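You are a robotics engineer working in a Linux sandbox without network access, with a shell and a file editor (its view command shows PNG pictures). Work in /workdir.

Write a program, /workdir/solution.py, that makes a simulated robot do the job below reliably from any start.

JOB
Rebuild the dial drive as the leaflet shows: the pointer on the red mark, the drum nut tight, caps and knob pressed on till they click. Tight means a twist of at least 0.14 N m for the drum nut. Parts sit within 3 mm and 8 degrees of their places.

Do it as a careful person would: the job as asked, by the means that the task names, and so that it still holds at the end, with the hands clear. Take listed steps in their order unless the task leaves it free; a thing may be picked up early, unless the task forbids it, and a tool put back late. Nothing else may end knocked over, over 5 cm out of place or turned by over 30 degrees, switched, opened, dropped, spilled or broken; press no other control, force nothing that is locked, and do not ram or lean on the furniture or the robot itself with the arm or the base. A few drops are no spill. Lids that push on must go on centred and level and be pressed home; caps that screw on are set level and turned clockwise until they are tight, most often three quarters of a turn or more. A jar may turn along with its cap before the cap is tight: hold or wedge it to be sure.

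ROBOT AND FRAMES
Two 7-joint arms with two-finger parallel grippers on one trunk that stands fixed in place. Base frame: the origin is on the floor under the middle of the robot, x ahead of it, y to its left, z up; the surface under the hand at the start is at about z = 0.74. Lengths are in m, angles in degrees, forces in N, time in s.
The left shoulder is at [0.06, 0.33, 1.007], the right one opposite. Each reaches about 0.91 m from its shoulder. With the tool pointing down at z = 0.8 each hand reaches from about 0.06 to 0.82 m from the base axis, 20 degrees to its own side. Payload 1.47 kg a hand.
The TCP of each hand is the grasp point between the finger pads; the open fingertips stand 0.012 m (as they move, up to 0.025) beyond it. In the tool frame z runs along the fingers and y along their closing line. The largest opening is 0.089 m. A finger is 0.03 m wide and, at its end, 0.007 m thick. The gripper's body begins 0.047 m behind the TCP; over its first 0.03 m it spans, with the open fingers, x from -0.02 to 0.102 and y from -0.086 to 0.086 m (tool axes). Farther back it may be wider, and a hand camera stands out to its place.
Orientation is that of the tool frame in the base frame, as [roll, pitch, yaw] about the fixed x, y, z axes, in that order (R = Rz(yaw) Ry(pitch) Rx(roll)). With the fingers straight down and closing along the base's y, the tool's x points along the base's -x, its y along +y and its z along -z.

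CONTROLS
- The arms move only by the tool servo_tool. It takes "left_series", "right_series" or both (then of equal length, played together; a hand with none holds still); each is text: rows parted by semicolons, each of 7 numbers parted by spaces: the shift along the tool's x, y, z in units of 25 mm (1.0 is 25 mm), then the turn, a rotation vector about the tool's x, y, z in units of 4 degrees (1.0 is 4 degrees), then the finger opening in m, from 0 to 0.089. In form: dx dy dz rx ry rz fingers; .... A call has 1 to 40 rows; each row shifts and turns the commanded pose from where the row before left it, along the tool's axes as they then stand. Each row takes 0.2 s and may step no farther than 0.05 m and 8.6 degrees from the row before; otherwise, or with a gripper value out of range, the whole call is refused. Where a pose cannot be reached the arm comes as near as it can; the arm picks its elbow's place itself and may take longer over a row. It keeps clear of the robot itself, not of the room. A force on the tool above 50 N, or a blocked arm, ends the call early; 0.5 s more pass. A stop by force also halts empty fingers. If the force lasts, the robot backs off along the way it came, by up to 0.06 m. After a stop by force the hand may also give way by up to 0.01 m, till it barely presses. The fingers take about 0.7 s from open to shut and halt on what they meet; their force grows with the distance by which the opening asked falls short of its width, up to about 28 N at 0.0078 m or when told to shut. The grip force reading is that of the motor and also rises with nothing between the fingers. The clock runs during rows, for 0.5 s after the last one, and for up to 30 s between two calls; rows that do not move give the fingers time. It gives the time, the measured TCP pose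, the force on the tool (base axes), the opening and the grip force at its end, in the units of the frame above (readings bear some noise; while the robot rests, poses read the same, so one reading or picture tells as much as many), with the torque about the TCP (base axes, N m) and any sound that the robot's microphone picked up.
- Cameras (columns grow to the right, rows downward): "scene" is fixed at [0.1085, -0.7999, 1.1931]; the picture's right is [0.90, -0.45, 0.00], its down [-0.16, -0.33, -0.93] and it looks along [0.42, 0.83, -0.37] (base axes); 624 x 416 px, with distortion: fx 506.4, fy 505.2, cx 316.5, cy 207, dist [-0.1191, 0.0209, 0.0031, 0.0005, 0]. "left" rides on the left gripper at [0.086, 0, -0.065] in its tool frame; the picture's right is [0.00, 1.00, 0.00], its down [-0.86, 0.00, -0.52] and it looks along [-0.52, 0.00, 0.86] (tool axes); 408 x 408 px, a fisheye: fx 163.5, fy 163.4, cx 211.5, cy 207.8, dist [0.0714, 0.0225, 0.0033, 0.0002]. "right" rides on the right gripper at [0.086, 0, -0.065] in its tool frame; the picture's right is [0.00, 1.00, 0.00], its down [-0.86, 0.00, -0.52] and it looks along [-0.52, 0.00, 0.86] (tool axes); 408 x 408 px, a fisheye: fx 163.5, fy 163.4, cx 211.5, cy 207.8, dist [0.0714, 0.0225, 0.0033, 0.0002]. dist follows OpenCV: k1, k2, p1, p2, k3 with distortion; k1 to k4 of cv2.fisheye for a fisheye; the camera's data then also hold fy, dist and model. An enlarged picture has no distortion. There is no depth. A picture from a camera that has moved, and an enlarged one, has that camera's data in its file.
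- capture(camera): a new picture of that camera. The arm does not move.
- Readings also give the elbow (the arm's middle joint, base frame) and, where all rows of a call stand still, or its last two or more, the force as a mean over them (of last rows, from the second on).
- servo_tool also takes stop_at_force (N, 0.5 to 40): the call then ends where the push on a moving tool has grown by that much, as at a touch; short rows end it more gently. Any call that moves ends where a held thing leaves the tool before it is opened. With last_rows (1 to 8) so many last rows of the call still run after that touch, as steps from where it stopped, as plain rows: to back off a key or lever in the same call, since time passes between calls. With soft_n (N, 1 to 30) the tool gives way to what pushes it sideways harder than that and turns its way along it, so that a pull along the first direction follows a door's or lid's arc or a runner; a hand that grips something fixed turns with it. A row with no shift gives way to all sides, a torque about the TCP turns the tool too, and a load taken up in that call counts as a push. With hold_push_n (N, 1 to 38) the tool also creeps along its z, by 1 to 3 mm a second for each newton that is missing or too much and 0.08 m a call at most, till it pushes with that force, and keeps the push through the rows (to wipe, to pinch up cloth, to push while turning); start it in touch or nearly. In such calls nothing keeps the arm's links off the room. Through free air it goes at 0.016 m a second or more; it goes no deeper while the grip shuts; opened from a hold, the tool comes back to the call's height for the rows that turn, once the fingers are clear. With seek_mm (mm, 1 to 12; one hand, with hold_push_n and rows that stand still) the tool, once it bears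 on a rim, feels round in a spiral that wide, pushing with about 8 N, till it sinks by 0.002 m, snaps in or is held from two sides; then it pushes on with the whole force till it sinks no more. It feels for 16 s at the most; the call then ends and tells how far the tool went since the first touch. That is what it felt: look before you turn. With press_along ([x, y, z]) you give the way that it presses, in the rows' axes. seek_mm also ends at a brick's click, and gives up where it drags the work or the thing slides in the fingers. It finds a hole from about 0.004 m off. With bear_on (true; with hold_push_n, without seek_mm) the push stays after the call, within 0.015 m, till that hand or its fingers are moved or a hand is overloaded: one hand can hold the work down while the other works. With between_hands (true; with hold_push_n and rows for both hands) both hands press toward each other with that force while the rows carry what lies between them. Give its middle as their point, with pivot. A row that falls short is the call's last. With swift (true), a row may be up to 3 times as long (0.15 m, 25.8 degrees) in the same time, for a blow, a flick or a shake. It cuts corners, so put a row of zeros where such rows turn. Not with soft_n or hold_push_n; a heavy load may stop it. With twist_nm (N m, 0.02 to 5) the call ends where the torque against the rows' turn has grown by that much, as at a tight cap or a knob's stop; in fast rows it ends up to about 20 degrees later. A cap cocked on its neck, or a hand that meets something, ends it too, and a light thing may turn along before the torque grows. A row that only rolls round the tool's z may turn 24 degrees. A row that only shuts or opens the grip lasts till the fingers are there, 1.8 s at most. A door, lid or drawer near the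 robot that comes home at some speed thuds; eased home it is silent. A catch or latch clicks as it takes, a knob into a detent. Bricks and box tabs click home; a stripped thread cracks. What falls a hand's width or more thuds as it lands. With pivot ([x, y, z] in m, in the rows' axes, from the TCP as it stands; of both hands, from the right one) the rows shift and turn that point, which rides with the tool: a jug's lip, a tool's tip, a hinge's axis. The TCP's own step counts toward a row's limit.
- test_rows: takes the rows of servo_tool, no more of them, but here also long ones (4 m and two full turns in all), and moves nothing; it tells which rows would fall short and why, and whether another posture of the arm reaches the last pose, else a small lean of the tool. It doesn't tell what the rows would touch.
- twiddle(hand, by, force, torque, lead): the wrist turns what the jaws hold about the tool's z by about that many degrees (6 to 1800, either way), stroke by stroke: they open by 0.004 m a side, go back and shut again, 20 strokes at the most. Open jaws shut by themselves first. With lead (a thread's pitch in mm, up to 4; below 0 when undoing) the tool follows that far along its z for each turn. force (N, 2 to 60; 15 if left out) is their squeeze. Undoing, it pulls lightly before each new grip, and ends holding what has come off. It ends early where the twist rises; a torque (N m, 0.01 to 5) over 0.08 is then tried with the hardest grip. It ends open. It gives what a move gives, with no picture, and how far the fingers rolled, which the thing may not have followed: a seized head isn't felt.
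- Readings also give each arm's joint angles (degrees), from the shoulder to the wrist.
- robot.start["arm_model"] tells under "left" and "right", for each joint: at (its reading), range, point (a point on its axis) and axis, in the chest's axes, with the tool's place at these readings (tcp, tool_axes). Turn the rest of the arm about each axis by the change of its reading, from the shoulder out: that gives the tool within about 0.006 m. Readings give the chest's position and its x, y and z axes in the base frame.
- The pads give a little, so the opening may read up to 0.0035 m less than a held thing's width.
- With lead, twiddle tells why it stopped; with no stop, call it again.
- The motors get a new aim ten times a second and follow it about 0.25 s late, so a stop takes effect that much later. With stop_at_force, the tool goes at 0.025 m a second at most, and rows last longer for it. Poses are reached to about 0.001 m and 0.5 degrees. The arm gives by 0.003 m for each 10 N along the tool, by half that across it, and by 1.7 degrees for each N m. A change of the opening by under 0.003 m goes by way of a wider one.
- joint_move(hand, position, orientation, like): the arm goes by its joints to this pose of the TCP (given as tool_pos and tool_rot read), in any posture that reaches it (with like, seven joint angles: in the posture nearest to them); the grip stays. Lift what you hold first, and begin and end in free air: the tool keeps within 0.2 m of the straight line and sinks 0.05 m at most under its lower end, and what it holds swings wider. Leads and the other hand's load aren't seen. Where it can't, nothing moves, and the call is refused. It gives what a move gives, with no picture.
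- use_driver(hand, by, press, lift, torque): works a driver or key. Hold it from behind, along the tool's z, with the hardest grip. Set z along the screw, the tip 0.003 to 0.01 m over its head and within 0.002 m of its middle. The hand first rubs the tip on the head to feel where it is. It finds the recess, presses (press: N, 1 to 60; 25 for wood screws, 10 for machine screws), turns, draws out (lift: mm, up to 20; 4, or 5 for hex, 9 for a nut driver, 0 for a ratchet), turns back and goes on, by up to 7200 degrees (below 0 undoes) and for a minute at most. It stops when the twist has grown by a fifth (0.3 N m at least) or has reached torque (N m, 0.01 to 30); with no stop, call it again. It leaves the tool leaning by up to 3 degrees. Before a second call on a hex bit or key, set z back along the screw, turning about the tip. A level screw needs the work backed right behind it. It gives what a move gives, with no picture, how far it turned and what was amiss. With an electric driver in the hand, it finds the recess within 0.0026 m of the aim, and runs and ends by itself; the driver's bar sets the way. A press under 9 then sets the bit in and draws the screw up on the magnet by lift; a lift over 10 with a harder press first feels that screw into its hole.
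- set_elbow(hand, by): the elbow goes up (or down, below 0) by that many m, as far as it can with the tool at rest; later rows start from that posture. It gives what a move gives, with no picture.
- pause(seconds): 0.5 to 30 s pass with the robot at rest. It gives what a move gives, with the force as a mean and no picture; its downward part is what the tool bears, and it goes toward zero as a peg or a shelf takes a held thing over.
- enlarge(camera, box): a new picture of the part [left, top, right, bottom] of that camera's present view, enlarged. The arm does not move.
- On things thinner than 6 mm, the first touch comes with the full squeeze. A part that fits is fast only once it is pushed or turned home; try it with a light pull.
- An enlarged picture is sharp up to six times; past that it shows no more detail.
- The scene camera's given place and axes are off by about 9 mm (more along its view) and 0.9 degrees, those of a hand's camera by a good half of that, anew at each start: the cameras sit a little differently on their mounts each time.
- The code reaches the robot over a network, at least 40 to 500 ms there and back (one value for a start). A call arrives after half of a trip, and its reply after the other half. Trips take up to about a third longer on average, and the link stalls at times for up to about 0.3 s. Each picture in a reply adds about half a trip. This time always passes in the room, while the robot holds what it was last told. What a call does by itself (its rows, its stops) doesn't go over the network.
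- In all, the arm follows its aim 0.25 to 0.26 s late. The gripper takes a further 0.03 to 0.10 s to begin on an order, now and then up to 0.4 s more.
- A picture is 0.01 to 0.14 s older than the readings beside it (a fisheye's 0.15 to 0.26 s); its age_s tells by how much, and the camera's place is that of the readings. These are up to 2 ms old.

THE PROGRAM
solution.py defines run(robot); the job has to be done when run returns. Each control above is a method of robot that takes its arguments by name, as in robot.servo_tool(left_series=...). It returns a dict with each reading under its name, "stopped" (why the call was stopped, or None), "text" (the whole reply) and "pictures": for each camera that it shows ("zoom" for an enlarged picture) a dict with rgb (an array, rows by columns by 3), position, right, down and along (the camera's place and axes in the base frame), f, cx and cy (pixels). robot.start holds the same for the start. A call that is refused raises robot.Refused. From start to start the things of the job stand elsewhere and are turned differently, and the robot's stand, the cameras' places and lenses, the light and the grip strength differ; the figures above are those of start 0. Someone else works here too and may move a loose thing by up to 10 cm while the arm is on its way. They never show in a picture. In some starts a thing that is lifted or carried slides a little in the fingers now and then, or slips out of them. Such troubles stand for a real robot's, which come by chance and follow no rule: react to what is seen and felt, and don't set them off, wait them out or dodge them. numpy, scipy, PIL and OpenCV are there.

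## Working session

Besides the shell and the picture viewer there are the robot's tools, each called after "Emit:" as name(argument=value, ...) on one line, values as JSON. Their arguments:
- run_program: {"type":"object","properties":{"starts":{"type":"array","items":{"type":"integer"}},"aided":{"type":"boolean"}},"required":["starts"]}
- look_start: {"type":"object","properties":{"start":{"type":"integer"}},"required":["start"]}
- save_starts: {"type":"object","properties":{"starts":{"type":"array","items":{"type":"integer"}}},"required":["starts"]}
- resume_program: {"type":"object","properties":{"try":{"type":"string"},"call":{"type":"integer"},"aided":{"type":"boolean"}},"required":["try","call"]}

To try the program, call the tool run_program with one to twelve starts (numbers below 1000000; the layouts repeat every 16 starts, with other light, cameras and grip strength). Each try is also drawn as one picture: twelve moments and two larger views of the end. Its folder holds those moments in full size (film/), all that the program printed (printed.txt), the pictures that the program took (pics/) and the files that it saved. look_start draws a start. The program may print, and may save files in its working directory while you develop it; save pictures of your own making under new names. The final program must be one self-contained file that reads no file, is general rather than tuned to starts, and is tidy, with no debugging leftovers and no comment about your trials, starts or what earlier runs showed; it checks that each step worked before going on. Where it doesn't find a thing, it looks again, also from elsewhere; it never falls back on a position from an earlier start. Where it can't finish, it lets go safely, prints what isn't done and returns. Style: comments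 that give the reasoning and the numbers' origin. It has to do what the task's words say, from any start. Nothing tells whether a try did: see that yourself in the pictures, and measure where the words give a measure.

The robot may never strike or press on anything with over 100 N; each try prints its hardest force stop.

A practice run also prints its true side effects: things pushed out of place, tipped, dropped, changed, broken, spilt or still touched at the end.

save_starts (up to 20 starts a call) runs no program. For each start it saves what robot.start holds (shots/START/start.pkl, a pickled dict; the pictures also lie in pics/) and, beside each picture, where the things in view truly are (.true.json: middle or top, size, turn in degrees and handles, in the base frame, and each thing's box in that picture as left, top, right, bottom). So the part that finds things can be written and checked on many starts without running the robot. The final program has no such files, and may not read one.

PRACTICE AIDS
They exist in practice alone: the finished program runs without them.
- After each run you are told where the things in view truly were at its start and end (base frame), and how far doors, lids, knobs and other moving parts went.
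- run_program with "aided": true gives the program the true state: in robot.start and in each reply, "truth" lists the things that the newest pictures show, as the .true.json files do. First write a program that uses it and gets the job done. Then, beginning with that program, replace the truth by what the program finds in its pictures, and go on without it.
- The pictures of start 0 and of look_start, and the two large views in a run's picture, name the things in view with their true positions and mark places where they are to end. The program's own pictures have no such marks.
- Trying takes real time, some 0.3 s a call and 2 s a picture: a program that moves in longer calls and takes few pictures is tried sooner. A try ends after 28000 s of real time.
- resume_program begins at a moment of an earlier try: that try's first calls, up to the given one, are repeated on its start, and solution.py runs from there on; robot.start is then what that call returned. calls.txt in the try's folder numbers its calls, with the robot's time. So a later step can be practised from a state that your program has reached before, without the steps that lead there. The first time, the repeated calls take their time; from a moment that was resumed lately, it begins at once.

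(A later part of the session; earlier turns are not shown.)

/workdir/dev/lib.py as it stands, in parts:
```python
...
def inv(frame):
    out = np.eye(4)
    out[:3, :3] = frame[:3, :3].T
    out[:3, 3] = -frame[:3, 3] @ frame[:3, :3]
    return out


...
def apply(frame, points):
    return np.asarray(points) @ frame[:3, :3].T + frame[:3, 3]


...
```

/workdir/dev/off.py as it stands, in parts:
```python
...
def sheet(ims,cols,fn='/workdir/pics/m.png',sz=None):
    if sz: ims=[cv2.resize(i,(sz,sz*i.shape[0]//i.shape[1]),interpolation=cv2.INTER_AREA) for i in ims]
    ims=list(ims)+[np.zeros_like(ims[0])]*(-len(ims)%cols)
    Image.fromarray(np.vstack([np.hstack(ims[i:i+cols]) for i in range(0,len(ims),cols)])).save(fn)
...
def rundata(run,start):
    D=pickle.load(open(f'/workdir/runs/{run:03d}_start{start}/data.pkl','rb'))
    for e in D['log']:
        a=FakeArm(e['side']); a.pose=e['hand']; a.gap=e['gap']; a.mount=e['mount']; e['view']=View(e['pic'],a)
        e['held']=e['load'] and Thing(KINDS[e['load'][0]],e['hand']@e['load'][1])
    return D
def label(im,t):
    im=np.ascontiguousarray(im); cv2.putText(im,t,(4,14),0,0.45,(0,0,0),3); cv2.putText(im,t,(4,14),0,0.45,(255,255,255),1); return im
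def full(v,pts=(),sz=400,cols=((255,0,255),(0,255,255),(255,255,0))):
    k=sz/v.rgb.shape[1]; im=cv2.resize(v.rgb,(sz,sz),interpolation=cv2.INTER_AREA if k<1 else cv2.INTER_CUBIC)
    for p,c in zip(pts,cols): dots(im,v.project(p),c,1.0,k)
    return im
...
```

```bash
cd /workdir; for s in 143 159 127; do echo == $s; awk '/do \(pointer/{f=1} f' runs/040_start$s/log.txt | cut -c1-170; done; echo == 128;  awk '/GUTTER/{f=1} f' runs/040_start128/log.txt | cut -c1-170
cd dev && python3 - <<'EOF'
from off import *
ims=[]
for s,P in ((143,(.397,.273,.75)),(159,(.397,.273,.75)),(128,(.442,.177,.744))):
    D=rundata(40,s); L=[e for e in D['log'] if np.linalg.norm(e['point']-P)<.02]; L=[L[0],L[-2],L[-1]]+[[e for e in D['log'] if e['tag']=='check_load'][-1]]
    for e in L:
        B=D['board']; x0=apply(inv(B),P)[0]
        ims.append(label(full(e['view'],[apply(B,[(x,y,z) for x in np.arange(x0-.04,x0+.04,.003)]) for y,z in((.28,0),(.32,.039),(.32,-.011))],320),f"{s} {e['tag']} {e['t']:.0f}"))
sheet(ims,4,'/tmp/m.png')
EOF
```

```text
== 143
 200.9 do (pointer None 2.5) -> None [array([ 18,  22,  11, 112,  -7,  47, -55])]
 204.1       #116  l {} z824.9 F [1.3, 0.0, 0.4] gap 0.0   
 206.7       #117  l {'stop_at_force': 6} z791.2 F [-0.2, 0.0, 0.0] gap 0.0   
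 210.6       #118  l {'stop_at_force': 12} z790.4 F [-0.7, -0.5, -0.1] gap 0.0   
 212.0       #119  l {} z790.6 F [0.6, 0.2, -0.4] gap 0.0   
 213.6       #120  l {} z826.3 F [0.6, -0.2, -0.5] gap 0.0   
 213.6   make_room <nut [397.8 273.4 748.9] t56> -> None [array([-0.14,  0.28,  0.  ])]
 218.4       recognise 1 (0.7161 <nut [396.6 272.7 750.9] t57>)
 223.7       recognise 2 (0.6402 <nut [397.2 272.9 749.8] t57>)
 223.7       recognise 2 (0.0881 <pulley [379.2 273.6 745.1] t0F>)
 223.7       recognise 2 (0.1126 <cap [400.7 274.  746.8] t90F>)
 223.7       recognise 2 (0.1445 <flywheel [413.4 276.9 766.9] t122>)
 223.7       recognise 2 (0.1467 <drum [400.8 295.7 768.2] t116>)
 223.7       recognise 2 (0.123 <knob [403.1 290.7 755.7] t112>)
 223.7       recognise 2 (0.6402 <nut [397.2 272.9 749.8] t57>)
 223.7   inspect <nut [397.8 273.4 748.9] t56> -> <nut [397.2 272.9 749.8] t57> 
 223.7   plan <nut [397.2 272.9 749.8] t57> [464.8  84.7 797.6] -> (Plan 10.4l w22 a80 h23 r307 x-11 False) 
 237.7       recognise 3 (0.5186 <nut [398.  272.5 750.2] t57>)
 247.8   grasp Plan 10.4l w22 a80 h23 r307 x-11 <nut [398.  272.5 750.2] t57> -> None 
 247.8 pick <nut [397.8 273.4 748.9] t56> [464.8  84.7 797.6] -> (l False) 
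 253.3   check_load l ->  moved [-0.   0.1  0.3] pitch 2.1
 256.2       #140  l {'stop_at_force': 3} z780.8 F [0.6, 0.1, 0.1] gap 0.0213 STOP  
 256.2   lower l [383.8 -18.1 782.4] -> -0.001584 
 258.7 set_down l -> None 
 266.6       recognise 1 (0.8331 <nut [392.6 -15.9 758.1] t0F>)
 266.6 inspect <nut [395.6 -15.8 758.1] t0> -> <nut [392.6 -15.9 758.1] t0F> 
 266.6 RESULT ok 1 0
 270.8 END cpu 63 rss 313
== 159
 190.4 do (pointer None 2.5) -> None [array([ 46,  22, -19, 114,  11,  45, 112])]
 197.3       #109  l {} z827.2 F [-0.2, -0.2, 0.0] gap 0.0   
 200.0       #110  l {'stop_at_force': 6} z792.5 F [-0.3, -0.3, -0.2] gap 0.0   
 204.0       #111  l {'stop_at_force': 12} z792.5 F [0.4, -0.4, 0.9] gap 0.0   
 205.4       #112  l {} z792.2 F [-0.1, 0.0, 0.3] gap 0.0   
 207.1       #113  l {} z825.8 F [0.8, -0.2, 0.0] gap 0.0   
 207.1   make_room <nut [397.5 273.5 749.2] t57> -> None [array([-0.13,  0.28,  0.  ])]
 211.9       recognise 1 (0.6917 <nut [396.2 273.2 750.8] t57>)
 217.5       recognise 2 (0.6446 <nut [396.5 273.2 750.2] t57>)
 217.5       recognise 2 (0.1779 <pulley [398.9 276.2 747.4] t25>)
 217.5       recognise 2 (0.102 <cap [400.4 273.8 746.4] t90F>)
 217.5       recognise 2 (0.1898 <flywheel [414.5 270.9 764. ] t90F>)
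 217.5       recognise 2 (0.05696 <drum [404.9 283.1 769.1] t90F>)
 217.5       recognise 2 (0.1145 <knob [402.9 291.3 758.6] t76>)
 217.5       recognise 2 (0.629 <nut [396.5 273.2 750.2] t57>)
 217.5   inspect <nut [397.5 273.5 749.2] t57> -> <nut [396.5 273.2 750.2] t57> 
 217.5   plan <nut [396.5 273.2 750.2] t57> [464.5  85.  797.2] -> (Plan 6.9l w22 a50 h7 r85 x-6 True) 
 227.9       recognise 3 (0.639 <nut [396.6 273.2 750. ] t58>)
 227.9   plan <nut [396.6 273.2 750. ] t58> [464.5  85.  797.2] -> (Plan 9.8l w22 a70 h14 r293 x-8 False) 
 238.1       recognise 3 (0.6237 <nut [396.7 272.8 750.6] t58>)
 250.8   grasp Plan 9.8l w22 a70 h14 r293 x-8 <nut [396.7 272.8 750.6] t58> -> None 
 250.8 pick <nut [397.5 273.5 749.2] t57> [464.5  85.  797.2] -> (l False) 
 256.2   check_load l ->  moved [-0.7  0.   0.4] pitch 1.8
 259.4       #138  l {'stop_at_force': 3} z779.7 F [0.3, -0.6, -0.3] gap 0.0212 STOP  
 259.4   lower l [381.1 -23.8 780.8] -> -0.00111 
 262.0 set_down l -> None 
 270.5       recognise 1 (0.8227 <nut [393.8 -16.6 757.7] t0F>)
 270.5 inspect <nut [394.1 -16.  757.7] t0> -> <nut [393.8 -16.6 757.7] t0F> 
 270.5 RESULT ok 1 0
 275.1 END cpu 59 rss 309
== 127
 230.4 do (pointer None 2.5) -> None [array([ 52,  23, -25, 113,  13,  47, 110])]
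 238.2       #111  l {} z827.8 F [0.4, -1.4, 0.2] gap 0.0   
 241.1       #112  l {'stop_at_force': 6} z792.8 F [0.5, 1.3, 0.7] gap 0.0   
 245.3       #113  l {'stop_at_force': 12} z792.5 F [-0.5, 0.2, 0.2] gap 0.0   
 247.0       #114  l {} z792.5 F [-2.0, -0.4, -1.0] gap 0.0   
 248.8       #115  l {} z827.7 F [-1.3, 0.5, 0.8] gap 0.0   
 248.8   make_room <nut [396.8 272.8 751.1] t57> -> None [array([-0.14,  0.28,  0.  ])]
 254.1       recognise 1 (0.7091 <nut [396.5 272.8 751.2] t57>)
 260.4       recognise 2 (0.6683 <nut [396.8 272.9 750.7] t57>)
 260.4       recognise 2 (0.09738 <pulley [390.  282.5 752. ] t90F>)
 260.4       recognise 2 (0.1168 <cap [400.8 274.5 746.7] t90F>)
 260.4       recognise 2 (0.1325 <flywheel [412.7 276.2 769. ] t122>)
 260.4       recognise 2 (0.08169 <drum [364.8 271.6 769.8] t69>)
 260.4       recognise 2 (0.1357 <knob [401.9 290.4 757.8] t110>)
 260.4       recognise 2 (0.6679 <nut [396.8 272.9 750.6] t57>)
 260.4   inspect <nut [396.8 272.8 751.1] t57> -> <nut [396.8 272.9 750.7] t57> 
 260.4   plan <nut [396.8 272.9 750.7] t57> [464.9  84.8 797.7] -> (Plan 7.4l w22 a50 h7 r85 x-8 True) 
 269.7       recognise 3 (0.6688 <nut [396.8 272.9 750.7] t57>)
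 282.5   grasp Plan 7.4l w22 a50 h7 r85 x-8 <nut [396.8 272.9 750.7] t57> -> None 
 282.5 pick <nut [396.8 272.8 751.1] t57> [464.9  84.8 797.7] -> (l True) 
 288.4   check_load l ->  moved [0.  0.1 0. ] pitch 1.0
 291.8       #135  l {'stop_at_force': 3} z784.4 F [0.9, 0.0, -0.7] gap 0.021 STOP  
 291.8   lower l [382.3  72.6 784.9] -> -0.0004685 
 295.4 set_down l -> None 
 298.6       recognise 1 (0.822 <nut [391.6  74.3 758.2] t0F>)
 298.6 inspect <nut [396.3  75.4 758.2] t0> -> <nut [391.6  74.3 758.2] t0F> 
 298.6 RESULT ok 1 0
 303.6 END cpu 62 rss 319
== 128
 170.3 GUTTER <pulley [441.3 177.  744.5] t0F>
 175.2       #93  l {} z817.0 F [0.0, 0.5, 0.8] gap 0.0001   
 177.9       #94  l {'stop_at_force': 6} z782.2 F [-0.2, -0.6, -0.2] gap 0.0001   
 182.0       #95  l {'stop_at_force': 12} z781.4 F [0.1, 0.0, 0.6] gap 0.0001   
 183.5       #96  l {} z782.1 F [0.5, 0.9, 0.1] gap 0.0001   
 185.2       #97  l {} z816.0 F [0.8, -0.2, 0.3] gap 0.0001   
 185.2   make_room <pulley [441.3 177.  744.5] t0F> -> None [array([-0.15,  0.28,  0.  ])]
 190.4       recognise 1 (0.7064 <pulley [440.9 176.9 744.5] t0F>)
 190.4   inspect <pulley [441.3 177.  744.5] t0F> -> <pulley [440.9 176.9 744.5] t0F> 
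 190.4   plan <pulley [440.9 176.9 744.5] t0F> [ 712.8 -199.   777.1] -> (Plan 6.2r w23 a20 h20 r125 x-9 True) 
 207.8       recognise 2 (0.594 <pulley [442.2 176.5 744.5] t0F>)
 222.7   grasp Plan 6.2r w23 a20 h20 r125 x-9 <pulley [442.2 176.5 744.5] t0F> -> None 
 222.7 pick <pulley [441.3 177.  744.5] t0F> [ 712.8 -199.   777.1] -> (r True) 
 227.5   check_load r ->  moved [-0.1 -0.2  0.1] pitch 0.5
 230.5       #118  r {'stop_at_force': 3} z781.0 F [-0.2, 0.4, 0.0] gap 0.0225 STOP  
 230.5   lower r [485.7 -13.2 781.3] -> -0.0003394 
 233.1 set_down r -> None 
 237.1       recognise 1 (0.8441 <pulley [486.9 -13.2 755.5] t0F>)
 237.1 inspect <pulley [486.2 -13.8 755.5] t0F> -> <pulley [486.9 -13.2 755.5] t0F> 
 237.1 RESULT ok 1 0
 241.2 END cpu 43 rss 312
```

View /tmp/m.png

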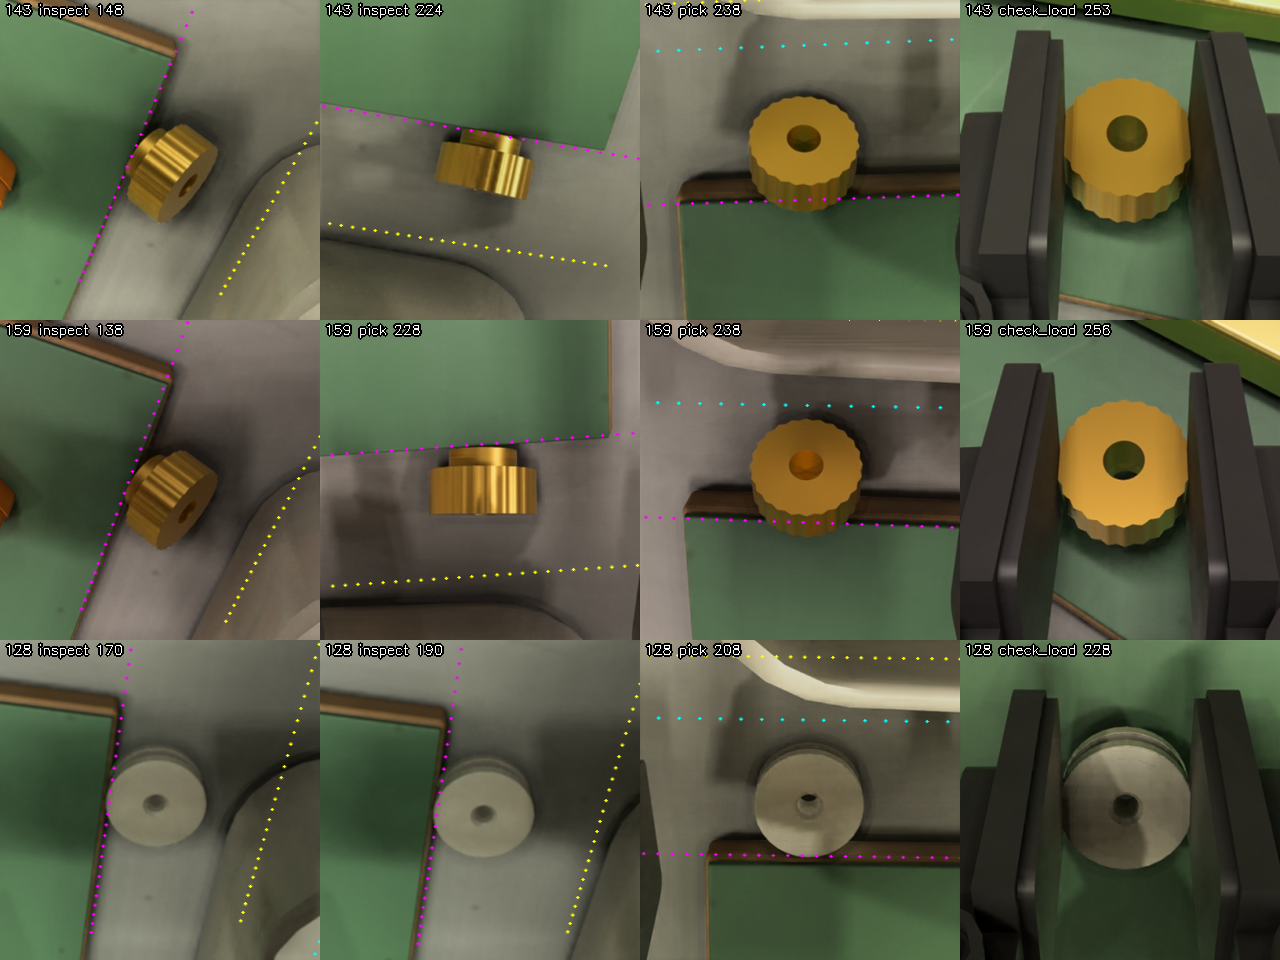

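```bash
cd /workdir && ls && ls dev dev/src && cat dev/build.sh && wc -l dev/src/*.py && ls runs | tail -20
```

```text
__pycache__
dev
pics
runs
shots
solution.py
start0
tt.py
dev:
M.pkl
ba.pkl
ba2.pkl
boards.pkl
build.sh
cal.pkl
chk.py
ctx.sh
d_b.py
d_common.py
d_data.py
d_drop.py
d_gut.py
d_log.py
d_nut.py
d_phys.py
d_raw.py
d_reach.py
d_side.py
d_survey.py
d_torque.py
e40.py
e41.py
e42.py
e43.py
e44.py
ed.py
endchk.py
geo.py
lib.py
lib0.py
mont.py
o0.txt
o1.txt
off.py
posts.pkl
sol_020.py
sol_026.py
sol_036.py
span.sh
src
src_026
src_035
t1.py
t10.py
t11.py
t12.py
t13.py
t14.py
t15.py
t16.py
t17.py
t18.py
t19.py
t2.py
t20.py
t21.py
t22.py
t23.py
t24.py
t25.py
t26.py
t27.py
t28.py
t29.py
t2lib.py
t3.py
t30.py
t31.py
t32.py
t33.py
t34.py
t35.py
t36.py
t37.py
t38.py
t39.py
t4.py
t41.py
t42.py
t43.py
t44.py
t45.py
t46.py
t47.py
t48.py
t49.py
t5.py
t50.py
t51.py
t52.py
t53.py
t54.py
t55.py
t56.py
t57.py
t58.py
t59.py
t6.py
t60.py
t61.py
t7.py
t8.py
t9.py

dev/src:
10_core.py
20_arm.py
25_shapes.py
30_view.py
40_chassis.py
50_parts.py
60_bench.py
70_plan.py
80_job.py
#!/bin/bash
# build.sh [driver]: concatenates src (and a dev driver that overrides run)
cd /workdir/dev; cat src/*.py > lib.py; cat lib.py "$@" > ../solution.py; python3 -m py_compile ../solution.py
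   126 dev/src/10_core.py
   219 dev/src/20_arm.py
   112 dev/src/25_shapes.py
   130 dev/src/30_view.py
   185 dev/src/40_chassis.py
   200 dev/src/50_parts.py
   196 dev/src/60_bench.py
   224 dev/src/70_plan.py
   640 dev/src/80_job.py
  2032 total
036_start122
036_start123
037_start124
037_start125
037_start126
037_start127
037_start128
037_start129
038_start130
038_start131
038_start132
038_start133
038_start143
038_start159
039_start143
039_start159
040_start127
040_start128
040_start143
040_start159
```

```bash
cd /workdir && cp -r dev/src dev/src_040 && dev/build.sh && awk 'length>120' dev/src/*.py | head; cat dev/src/10_core.py dev/src/20_arm.py dev/src/25_shapes.py
```

```text
"""Rebuilds the dial drive with one hand at a time.

The hand cameras find the chassis, and are calibrated on its dial.  Parts are found by fitting their outlines to
enlarged pictures, in whatever pose they lie.  Each one is gripped where the hand has room both there and at its seat,
looked at in the fingers, lowered by feel, pressed or screwed home, and looked at again.  If a check fails, the
program takes stock anew and goes on from what it sees.

Lengths are in m unless a comment says mm, angles in degrees, forces in N.
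"""
import collections
import contextlib
import functools
import itertools
import math

import cv2
import numpy as np
from numpy.lib.stride_tricks import sliding_window_view
from scipy.ndimage import binary_erosion, gaussian_filter, maximum_filter
from scipy.optimize import least_squares
from scipy.spatial.transform import Rotation

MM = 0.001
UP = np.array([0.0, 0.0, 1.0])


class Trouble(Exception):
    """A move did not work out, but another try may; the message says which and how."""


class OutOfReach(Trouble):
    """The arm cannot get there, though nothing is in its way."""


class GiveUp(Exception):
    """The job cannot go on."""


# ---------------------------------------------------------------- frames (4 x 4 matrices)

def shift(x=0.0, y=0.0, z=0.0):
    frame = np.eye(4)
    frame[:3, 3] = x, y, z
    return frame


def turn(axis, degrees):
    frame = np.eye(4)
    frame[:3, :3] = Rotation.from_rotvec(np.radians(degrees) * np.asarray(axis, float)).as_matrix()
    return frame


def turn_x(degrees):
    return turn((1, 0, 0), degrees)


def turn_y(degrees):
    return turn((0, 1, 0), degrees)


def turn_z(degrees):
    return turn((0, 0, 1), degrees)


def nudge(six):
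    """The frame of a shift (m) and a rotation vector (rad)."""
    frame = shift(*six[:3])
    frame[:3, :3] = cv2.Rodrigues(np.asarray(six[3:], float))[0]
    return frame


def inv(frame):
    out = np.eye(4)
    out[:3, :3] = frame[:3, :3].T
    out[:3, 3] = -frame[:3, 3] @ frame[:3, :3]
    return out


def pointing(direction):
    """A frame whose z runs along the direction."""
    return turn_z(heading(direction)) @ turn_y(math.degrees(math.acos(np.clip(unit(direction)[2], -1, 1))))


def apply(frame, points):
    return np.asarray(points) @ frame[:3, :3].T + frame[:3, 3]


def rotvec(frame):
    return Rotation.from_matrix(frame[:3, :3]).as_rotvec()


def between(a, b, share):
    """The frame that lies this share of the way from a to b."""
    out = a @ nudge(np.r_[0, 0, 0, share * rotvec(inv(a) @ b)])
    out[:3, 3] = (1 - share) * a[:3, 3] + share * b[:3, 3]
    return out


def apart(a, b):
    """Distance (m) and angle (degrees) between two frames."""
    return np.linalg.norm(a[:3, 3] - b[:3, 3]), np.degrees(np.linalg.norm(rotvec(inv(a) @ b)))


def alike(frames, frame, distance, angle):
    """Which of the frames lie within this distance and angle of the one."""
    near = np.linalg.norm(frames[:, :3, 3] - frame[:3, 3], axis=1) < distance
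    return near & ((frames[:, :3, :3] * frame[:3, :3]).sum((1, 2)) > 1 + 2 * math.cos(math.radians(angle)))


def heading(vector):
    return math.degrees(math.atan2(vector[1], vector[0]))


def tilt(frame):
    """Degrees between the frame's z and straight up."""
    return math.degrees(math.acos(np.clip(frame[2, 2], -1, 1)))


def wrap(degrees):
    return (degrees + 180) % 360 - 180


def unit(vectors):
    return vectors / (np.linalg.norm(vectors, axis=-1, keepdims=True) + 1e-12)


# ---------------------------------------------------------------- the arms

OPEN = 0.089
FINGERS_DOWN = turn_y(180)
# The hand camera in the tool frame, as the robot's description gives it.
CAMERA = shift(0.086, 0, -0.065) @ turn_y(-31.1) @ turn_z(90)


def fingertip(gap):
    """How far the fingertips stand beyond the TCP.  The fingers swing on 55 mm links; measured against
    the board it is 12.3 mm when open, 21.2 mm at a gap of 60 mm and 25.4 mm at 20 mm."""
    return math.sqrt(0.055 ** 2 - (gap / 2 - 0.009) ** 2) - 0.0297


def hand_frame(point, yaw, lean=0.0):
    """Fingers down at this point.  At yaw 0 the camera is on the robot's side of the fingers; a
    positive lean points the fingers away from the camera's side."""
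    return shift(*point) @ turn_z(yaw) @ turn_y(-lean) @ FINGERS_DOWN


def tips_on(point, yaw, lean):
    """The shut fingertips on this point: with their middle, or at a lean with their low corner."""
    return hand_frame(point, yaw, lean) @ shift(-0.014 * bool(lean), 0, -fingertip(0))


class Arm:
    def __init__(self, robot, side):
        self.robot, self.side = robot, side
        self.sign = 1 if side == "left" else -1
        self.shoulder = np.add(robot.start["chest position"], robot.start["arm_model"][side]["point"][0])
        self.ready = self.upright_at((0.42, self.sign * 0.2, 1.04), 50)  # high over the board's near side
        self.parked = self.upright_at((0.27, self.sign * 0.56, 1.06), 40)  # out of the other arm's way
        self.mount = np.eye(4)  # from the camera's given place to its true one
        self.gap_asked = OPEN
        self.load, self.width = None, 0.0  # what the fingers hold, as a Thing in the tool frame, and its width
        self.heard = ""
        self.unreached = []  # hand frames that it could not take after all
        self.note(robot.start)
        self.aim = self.pose  # rows count from the commanded pose, so it is tracked here

    def note(self, reply):
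        self.reply = reply
        self.pose = shift(*reply[self.side + "_tool_pos"])
        self.pose[:3, :3] = Rotation.from_euler("xyz", reply[self.side + "_tool_rot"], degrees=True).as_matrix()
        self.gap = reply[self.side + "_finger_gap"]
        self.joints = reply[self.side + "_joint angles"]
        self.force = np.array(reply[self.side + "_wrist_force"])
        self.heard += str(reply.get("heard") or "")
        self.at_rest = False
        return reply

    def held(self):
        return Thing(self.load.shape, self.pose @ self.load.pose)

    def bearing(self, point):
        return heading(np.asarray(point)[:2] - self.shoulder[:2])

    def yaw_for(self, point, roll):
        return self.bearing(point) + self.sign * roll

    def upright_at(self, point, roll):
        return hand_frame(point, self.yaw_for(point, roll))

    @property
    def wound_up(self):
        """Whether the wrist has flipped over or the shoulder is near its end stop; either costs much of the reach."""
        return self.joints[5] < 0 or abs(self.joints[0]) > 160

    def posture(self, frames):
        """With the elbow up: the wrist's place, its distance from the shoulder, its roll (0 where the camera
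        points back at the arm) and its bend.  From the arm model: the upper arm is 0.295 m long, the forearm
        0.354 m, and the wrist lies 0.247 m behind the TCP and 0.076 m off the tool's axis."""
        origin, axes, elbow = frames[..., :3, 3], frames[..., :3, :3], self.shoulder + 0.2 * UP
        for _ in range(3):
            side = unit(np.einsum("...i,...ij->...j", elbow - origin, axes) * (1, 1, 0))
            wrist = origin + np.einsum("...ij,...j->...i", axes, 0.076 * side - 0.247 * UP)
            stretch = np.linalg.norm(wrist - self.shoulder, axis=-1, keepdims=True)
            way = (wrist - self.shoulder) / stretch
            along = (0.295 ** 2 - 0.354 ** 2 + stretch ** 2) / (2 * stretch)
            rise = np.sqrt(np.maximum(0.295 ** 2 - along ** 2, 0))
            elbow = self.shoulder + along * way + rise * unit(UP - way * way[..., 2:])
        roll = self.sign * np.degrees(np.arctan2(side[..., 1], side[..., 0])) % 360
        bend = np.degrees(np.arccos(np.clip((unit(wrist - elbow) * axes[..., 2]).sum(-1), -1, 1)))
        return wrist, stretch[..., 0], roll, bend

    def strain(self, frames):
        """How awkward the hand frames are for this arm; infinite where it cannot take them.  The roll's end
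        stops lie at 5 and 355 degrees, and a straight arm or wrist cannot move every way."""
        _, stretch, roll, bend = self.posture(frames)
        possible = (abs(stretch - 0.44) < 0.193) & (abs(roll - 170) < 150) & (abs(bend - 90) < 62)
        for frame in self.unreached:
            possible &= ~alike(frames, frame, 0.06, 35)
        # Reaching far across the chest, the arm has to dodge the robot itself.
        x, y, _ = (frames[:, :3, 3] - self.shoulder).T
        across = -self.sign * np.degrees(np.arctan2(y, x))
        cost = (np.maximum(stretch - 0.58, 0) / 0.04) ** 2 + (np.maximum(across - 51, 0) / 4) ** 2
        return np.where(possible, cost + abs(roll - 50) / 300, np.inf)

    def play(self, frames, hold=0, **options):
        """Run one row for each frame and `hold` still rows.  A move that feels its way returns why it was stopped,
        or None; for any other a stop means that it has hit something or lost its load."""
        frames = list(frames)
        frames += [frames[-1] if frames else self.aim] * hold
        for first in range(0, len(frames), 40):
            rows, chunk = [], frames[first:first + 40]
            for before, after in zip([self.aim] + chunk, chunk):
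                step = inv(before) @ after
                rows.append([*step[:3, 3] / 0.025, *np.degrees(rotvec(step)) / 4, self.gap_asked])
            text = ";".join(" ".join(f"{value:.5f}" for value in row) for row in rows)
            self.note(self.robot.servo_tool(**{self.side + "_series": text}, **options))
            self.aim = chunk[-1]
            if self.reply["stopped"] or "out of reach" in self.reply["text"]:
                self.aim = self.pose  # the next rows count from where it ended
                if self.reply["stopped"] and not options:
                    raise Trouble(f"the {self.side} arm was halted ({self.reply['stopped']})")
                break
        return self.reply["stopped"]

    def path(self, start, goal, step):
        distance, angle = apart(start, goal)
        count = max(1, math.ceil(distance / step), math.ceil(angle / 8))
        return [between(start, goal, (k + 1) / count) for k in range(count)]

    def line(self, goal, step=0.02, hold=0, **options):
        return self.play(self.path(self.aim, goal, step), hold, **options)

    def swing(self, start, goal, step):
        """A straight path on which the wrist rolls the way that has no end stop in it.  The fingers' slant
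        changes apart from the roll: far out it is only the slant that brings a point within reach."""
        def slanted(point, slant):
            axis = np.cross(slant, UP)
            angle = math.degrees(math.atan2(np.linalg.norm(axis), -slant[2]))
            return shift(*point) @ turn_z(self.bearing(point)) @ turn(unit(axis), angle)

        ends = []
        for frame, roll in ((start, self.joints[6] + 180), (goal, self.posture(goal)[2])):
            slant = frame[:3, 2] @ turn_z(self.bearing(frame[:3, 3]))[:3, :3]
            yaw = heading((inv(slanted(frame[:3, 3], slant)) @ frame)[:3, 1]) - 90
            ends.append(np.r_[frame[:3, 3], slant, roll + wrap(self.sign * yaw - roll)])
        for count in itertools.count(max(1, math.ceil(apart(start, goal)[0] / step))):
            frames = [slanted(row[:3], row[3:6]) @ turn_z(self.sign * row[6]) @ FINGERS_DOWN
                      for row in np.linspace(*ends, count + 1)]
            if all(apart(a, b)[1] < 8.2 for a, b in zip(frames, frames[1:])):
                return frames[1:]

    def travel(self, goal, height):
        """Straight up to the height, across, and straight down to the goal.  Returns whether it got there."""
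        lifted = shift(z=max(0.0, height - self.aim[2, 3])) @ self.aim
        above = shift(z=max(0.0, height - goal[2, 3])) @ goal
        # The arm lags and cuts corners, so it waits a row at each of them.
        frames = self.path(self.aim, lifted, 0.03) + [lifted] if lifted[2, 3] > self.aim[2, 3] + MM else []
        frames += self.swing(lifted, above, 0.04)
        if above[2, 3] > goal[2, 3] + MM:
            frames += [above] + self.path(above, goal, 0.02)
        self.play(frames, hold=1)
        if apart(self.pose, goal)[0] > 3 * MM:
            self.rest()
        distance, angle = apart(self.pose, goal)
        if distance > 8 * MM or angle > 4:
            self.aim = self.pose
            return False
        return True

    def home_in(self, goal, within=0.4 * MM):
        """The joints stick by about 0.6 mm at the tool, so correct by the reading until the tool is at the goal."""
        for _ in range(5):
            distance, angle = apart(self.pose, goal)
            if distance < within and angle < 0.5:
                break
            self.aim = self.pose
            self.line(goal if distance > 1.5 * MM else between(self.pose, goal, 0.8), 0.01, hold=1)
        self.aim = self.pose

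    def fingers(self, gap):
        self.gap_asked = float(np.clip(gap, 0, OPEN))
        self.play([], hold=2)

    def rest(self):
        """A picture is up to 0.26 s older than its pose, so the arm has to have come to rest first."""
        if not self.at_rest:
            self.note(self.robot.pause(seconds=0.6))
            self.at_rest = True

    def reset_posture(self, goal):
        """Go by the joints to the plain elbow-up posture, which is far from all joint limits."""
        like = [-self.sign * self.bearing(goal[:3, 3]), -10, 0, 125, 0, 65, float(self.posture(goal)[2]) - 180]
        angles = Rotation.from_matrix(goal[:3, :3]).as_euler("xyz", degrees=True)
        self.note(self.robot.joint_move(hand=self.side, position=goal[:3, 3].tolist(),
                                        orientation=angles.tolist(), like=like))
        self.aim = goal if apart(goal, self.pose)[0] < 3 * MM else self.pose

    def unwind(self):
        """Get well above the board and take a fresh posture.  With a load in the fingers that may be refused."""
        self.line(shift(z=0.04) @ self.aim)
        self.line(shift(*0.6 * (self.ready - self.aim)[:3, 3]) @ self.aim, hold=1)
        with contextlib.suppress(self.robot.Refused):
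            self.reset_posture(self.ready)

    def look(self, point, radius):
        """An enlarged picture of the ball of this radius round the point."""
        self.rest()
        lens = self.robot.start["pictures"][self.side]
        x, y, z = apply(inv(self.pose @ CAMERA @ self.mount), point)
        off_axis = math.atan2(math.hypot(x, y), z)
        bent = off_axis * (1 + sum(k * off_axis ** (2 * n + 2) for n, k in enumerate(lens["dist"])))
        middle = np.array([lens["cx"], lens["cy"]]) + lens["f"] * bent * unit(np.array([x, y]))
        # A sixth of the picture is the most that an enlargement resolves.
        size = min(lens["rgb"].shape[:2])
        half = int(np.clip(lens["f"] * math.atan(radius / math.hypot(x, y, z)), size / 12, size / 4))
        u, v = np.clip(middle, half, size - half).astype(int).tolist()
        reply = self.robot.enlarge(camera=self.side, box=[u - half, v - half, u + half, v + half])
        return View(reply["pictures"]["zoom"], self)

    def frames_to_see(self, point, distance, roll, lean):
        """Hand frames that put the point in the middle of the picture, tipped ever more toward the shoulder."""
        frame = hand_frame((0, 0, 0), self.sign * roll, lean) @ shift(*-apply(CAMERA, (0, 0, distance)))
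        return np.array([shift(*point) @ turn_z(self.bearing(point)) @ turn_y(-tip) @ frame for tip in range(0, 36, 5)])


# ---------------------------------------------------------------- shapes
# Sizes are given in mm.  A piece tells which points lie inside it, and which edges an eye would see.

SKIN = 0.15 * MM  # keeps a surface from hiding its own edges
EDGE_STEP = 1.3 * MM


def rod_edges(start, end, radii, eye):
    """The two outlines of a round rod whose radius goes from radii[0] to radii[1]."""
    count = max(1, round(np.linalg.norm(end - start) / EDGE_STEP))
    share = (np.arange(count)[:, None] + 0.5) / count
    side = unit(np.cross(end - start, eye - start))
    for sign in (-1, 1):
        a, b = start + sign * radii[0] * side, end + sign * radii[1] * side
        yield a + share * (b - a), np.tile(unit(b - a), (count, 1))


class Turned:
    """A body of revolution.  The outline lists (radius, height) from the bottom up; the circles are the
    edges that show well."""

    def __init__(self, outline, circles=(), at=(0, 0)):
        self.radii, self.heights = np.array(outline, float).T * MM
        self.circles, self.foot = np.array(circles, float) * MM, np.r_[at, 0] * MM
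        self.low = self.foot + (-self.radii.max(), -self.radii.max(), self.heights[0])
        self.high = self.foot + (self.radii.max(), self.radii.max(), self.heights[-1])

    def inside(self, points, skin=SKIN):
        x, y, z = np.moveaxis(points - self.foot, -1, 0)
        # Taking the narrower of two heights shrinks the flat shoulders as well as the sides.
        radius = np.minimum(*(np.interp(z + s, self.heights, self.radii, left=-1, right=-1) for s in (-skin, skin)))
        return np.hypot(x, y) < radius - skin

    def edges(self, eye):
        for radius, height in self.circles:
            angles = np.linspace(0, 2 * np.pi, max(16, round(2 * np.pi * radius / EDGE_STEP)), endpoint=False)
            cos, sin, zero = np.cos(angles), np.sin(angles), 0 * angles
            yield self.foot + np.c_[radius * cos, radius * sin, zero + height], np.c_[-sin, cos, zero]
        for k in np.flatnonzero(np.diff(self.heights) > 3 * MM):
            ends = self.foot + np.outer(self.heights[k:k + 2], UP)
            yield from rod_edges(*ends, self.radii[k:k + 2], eye)


class Block:
    """A box with rounded edges."""

    def __init__(self, low, high, rounding=0.3):
        self.low, self.high, self.rounding = np.array(low) * MM, np.array(high) * MM, rounding * MM

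    def inside(self, points, skin=SKIN):
        beyond = np.maximum(abs(points - (self.low + self.high) / 2) - (self.high - self.low) / 2 + self.rounding, 0)
        return (beyond ** 2).sum(-1) < (self.rounding - skin) ** 2

    def edges(self, eye):
        core = np.array([self.low + self.rounding, self.high - self.rounding])
        for axis in np.flatnonzero(core[1] - core[0] > 2 * MM):
            for sides in np.ndindex(2, 2):
                start, end = (core[np.insert(sides, axis, k), (0, 1, 2)] for k in (0, 1))
                outward = np.insert(2 * np.array(sides) - 1, axis, 0)
                for points, tangents in rod_edges(start, end, (self.rounding,) * 2, eye):
                    if ((points[0] - start) * outward).min() > -1e-7:  # the outline lies on the rounding
                        yield points, tangents


class Shape:
    def __init__(self, *pieces):
        self.pieces = pieces
        self.low = np.min([piece.low for piece in pieces], 0)
        self.high = np.max([piece.high for piece in pieces], 0)

    def inside(self, points, skin=SKIN):
        return np.any([piece.inside(points, skin) for piece in self.pieces], 0)

    def hides(self, points, eye):
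        """Which points (in the shape's frame) it hides from the eye."""
        hidden, share = crosses_box(eye, points, self.low, self.high)
        steps = np.r_[0, 0.7, 1.5:8:1.25, 8:60:2.5] * MM
        ways = eye - points[hidden]
        rays = (eye - ways * share[hidden, None])[:, None] + unit(ways)[:, None] * steps[:, None]
        hidden[hidden] = self.inside(rays).any(1)
        return hidden

    def edges(self, eye):
        """Points and tangents of the edges that the eye sees."""
        points, tangents = map(np.concatenate, zip(*(edge for piece in self.pieces for edge in piece.edges(eye))))
        # An edge seen end-on has no direction in the picture.
        seen = ~self.hides(points, eye) & (abs((unit(points - eye) * tangents).sum(1)) < 0.96)
        return points[seen], tangents[seen]

    def surface(self):
        """Points all over the surface, at most 1 mm apart."""
        points = []
        for piece in self.pieces:
            axes = [np.linspace(a, b, math.ceil((b - a) / (0.8 * MM)) + 1)
                    for a, b in zip(piece.low + 1e-5, piece.high - 1e-5)]
            grid = np.stack(np.meshgrid(*axes), -1)
            solid = piece.inside(grid, 0)
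            points.append(grid[solid & ~binary_erosion(solid)])
        return np.concatenate(points)


def crosses_box(eye, points, low, high):
    """Whether the lines of sight from the eye to the points pass through the box, and at what share of their
    length they are last in it."""
    way = points - eye
    way = np.where(abs(way) < 1e-9, 1e-9, way)
    a, b = (np.array(low) - eye) / way, (np.array(high) - eye) / way
    enter, leave = np.minimum(a, b).max(-1), np.maximum(a, b).min(-1)
    return (enter < leave) & (enter < 1) & (leave > 0), np.minimum(leave, 1)
```

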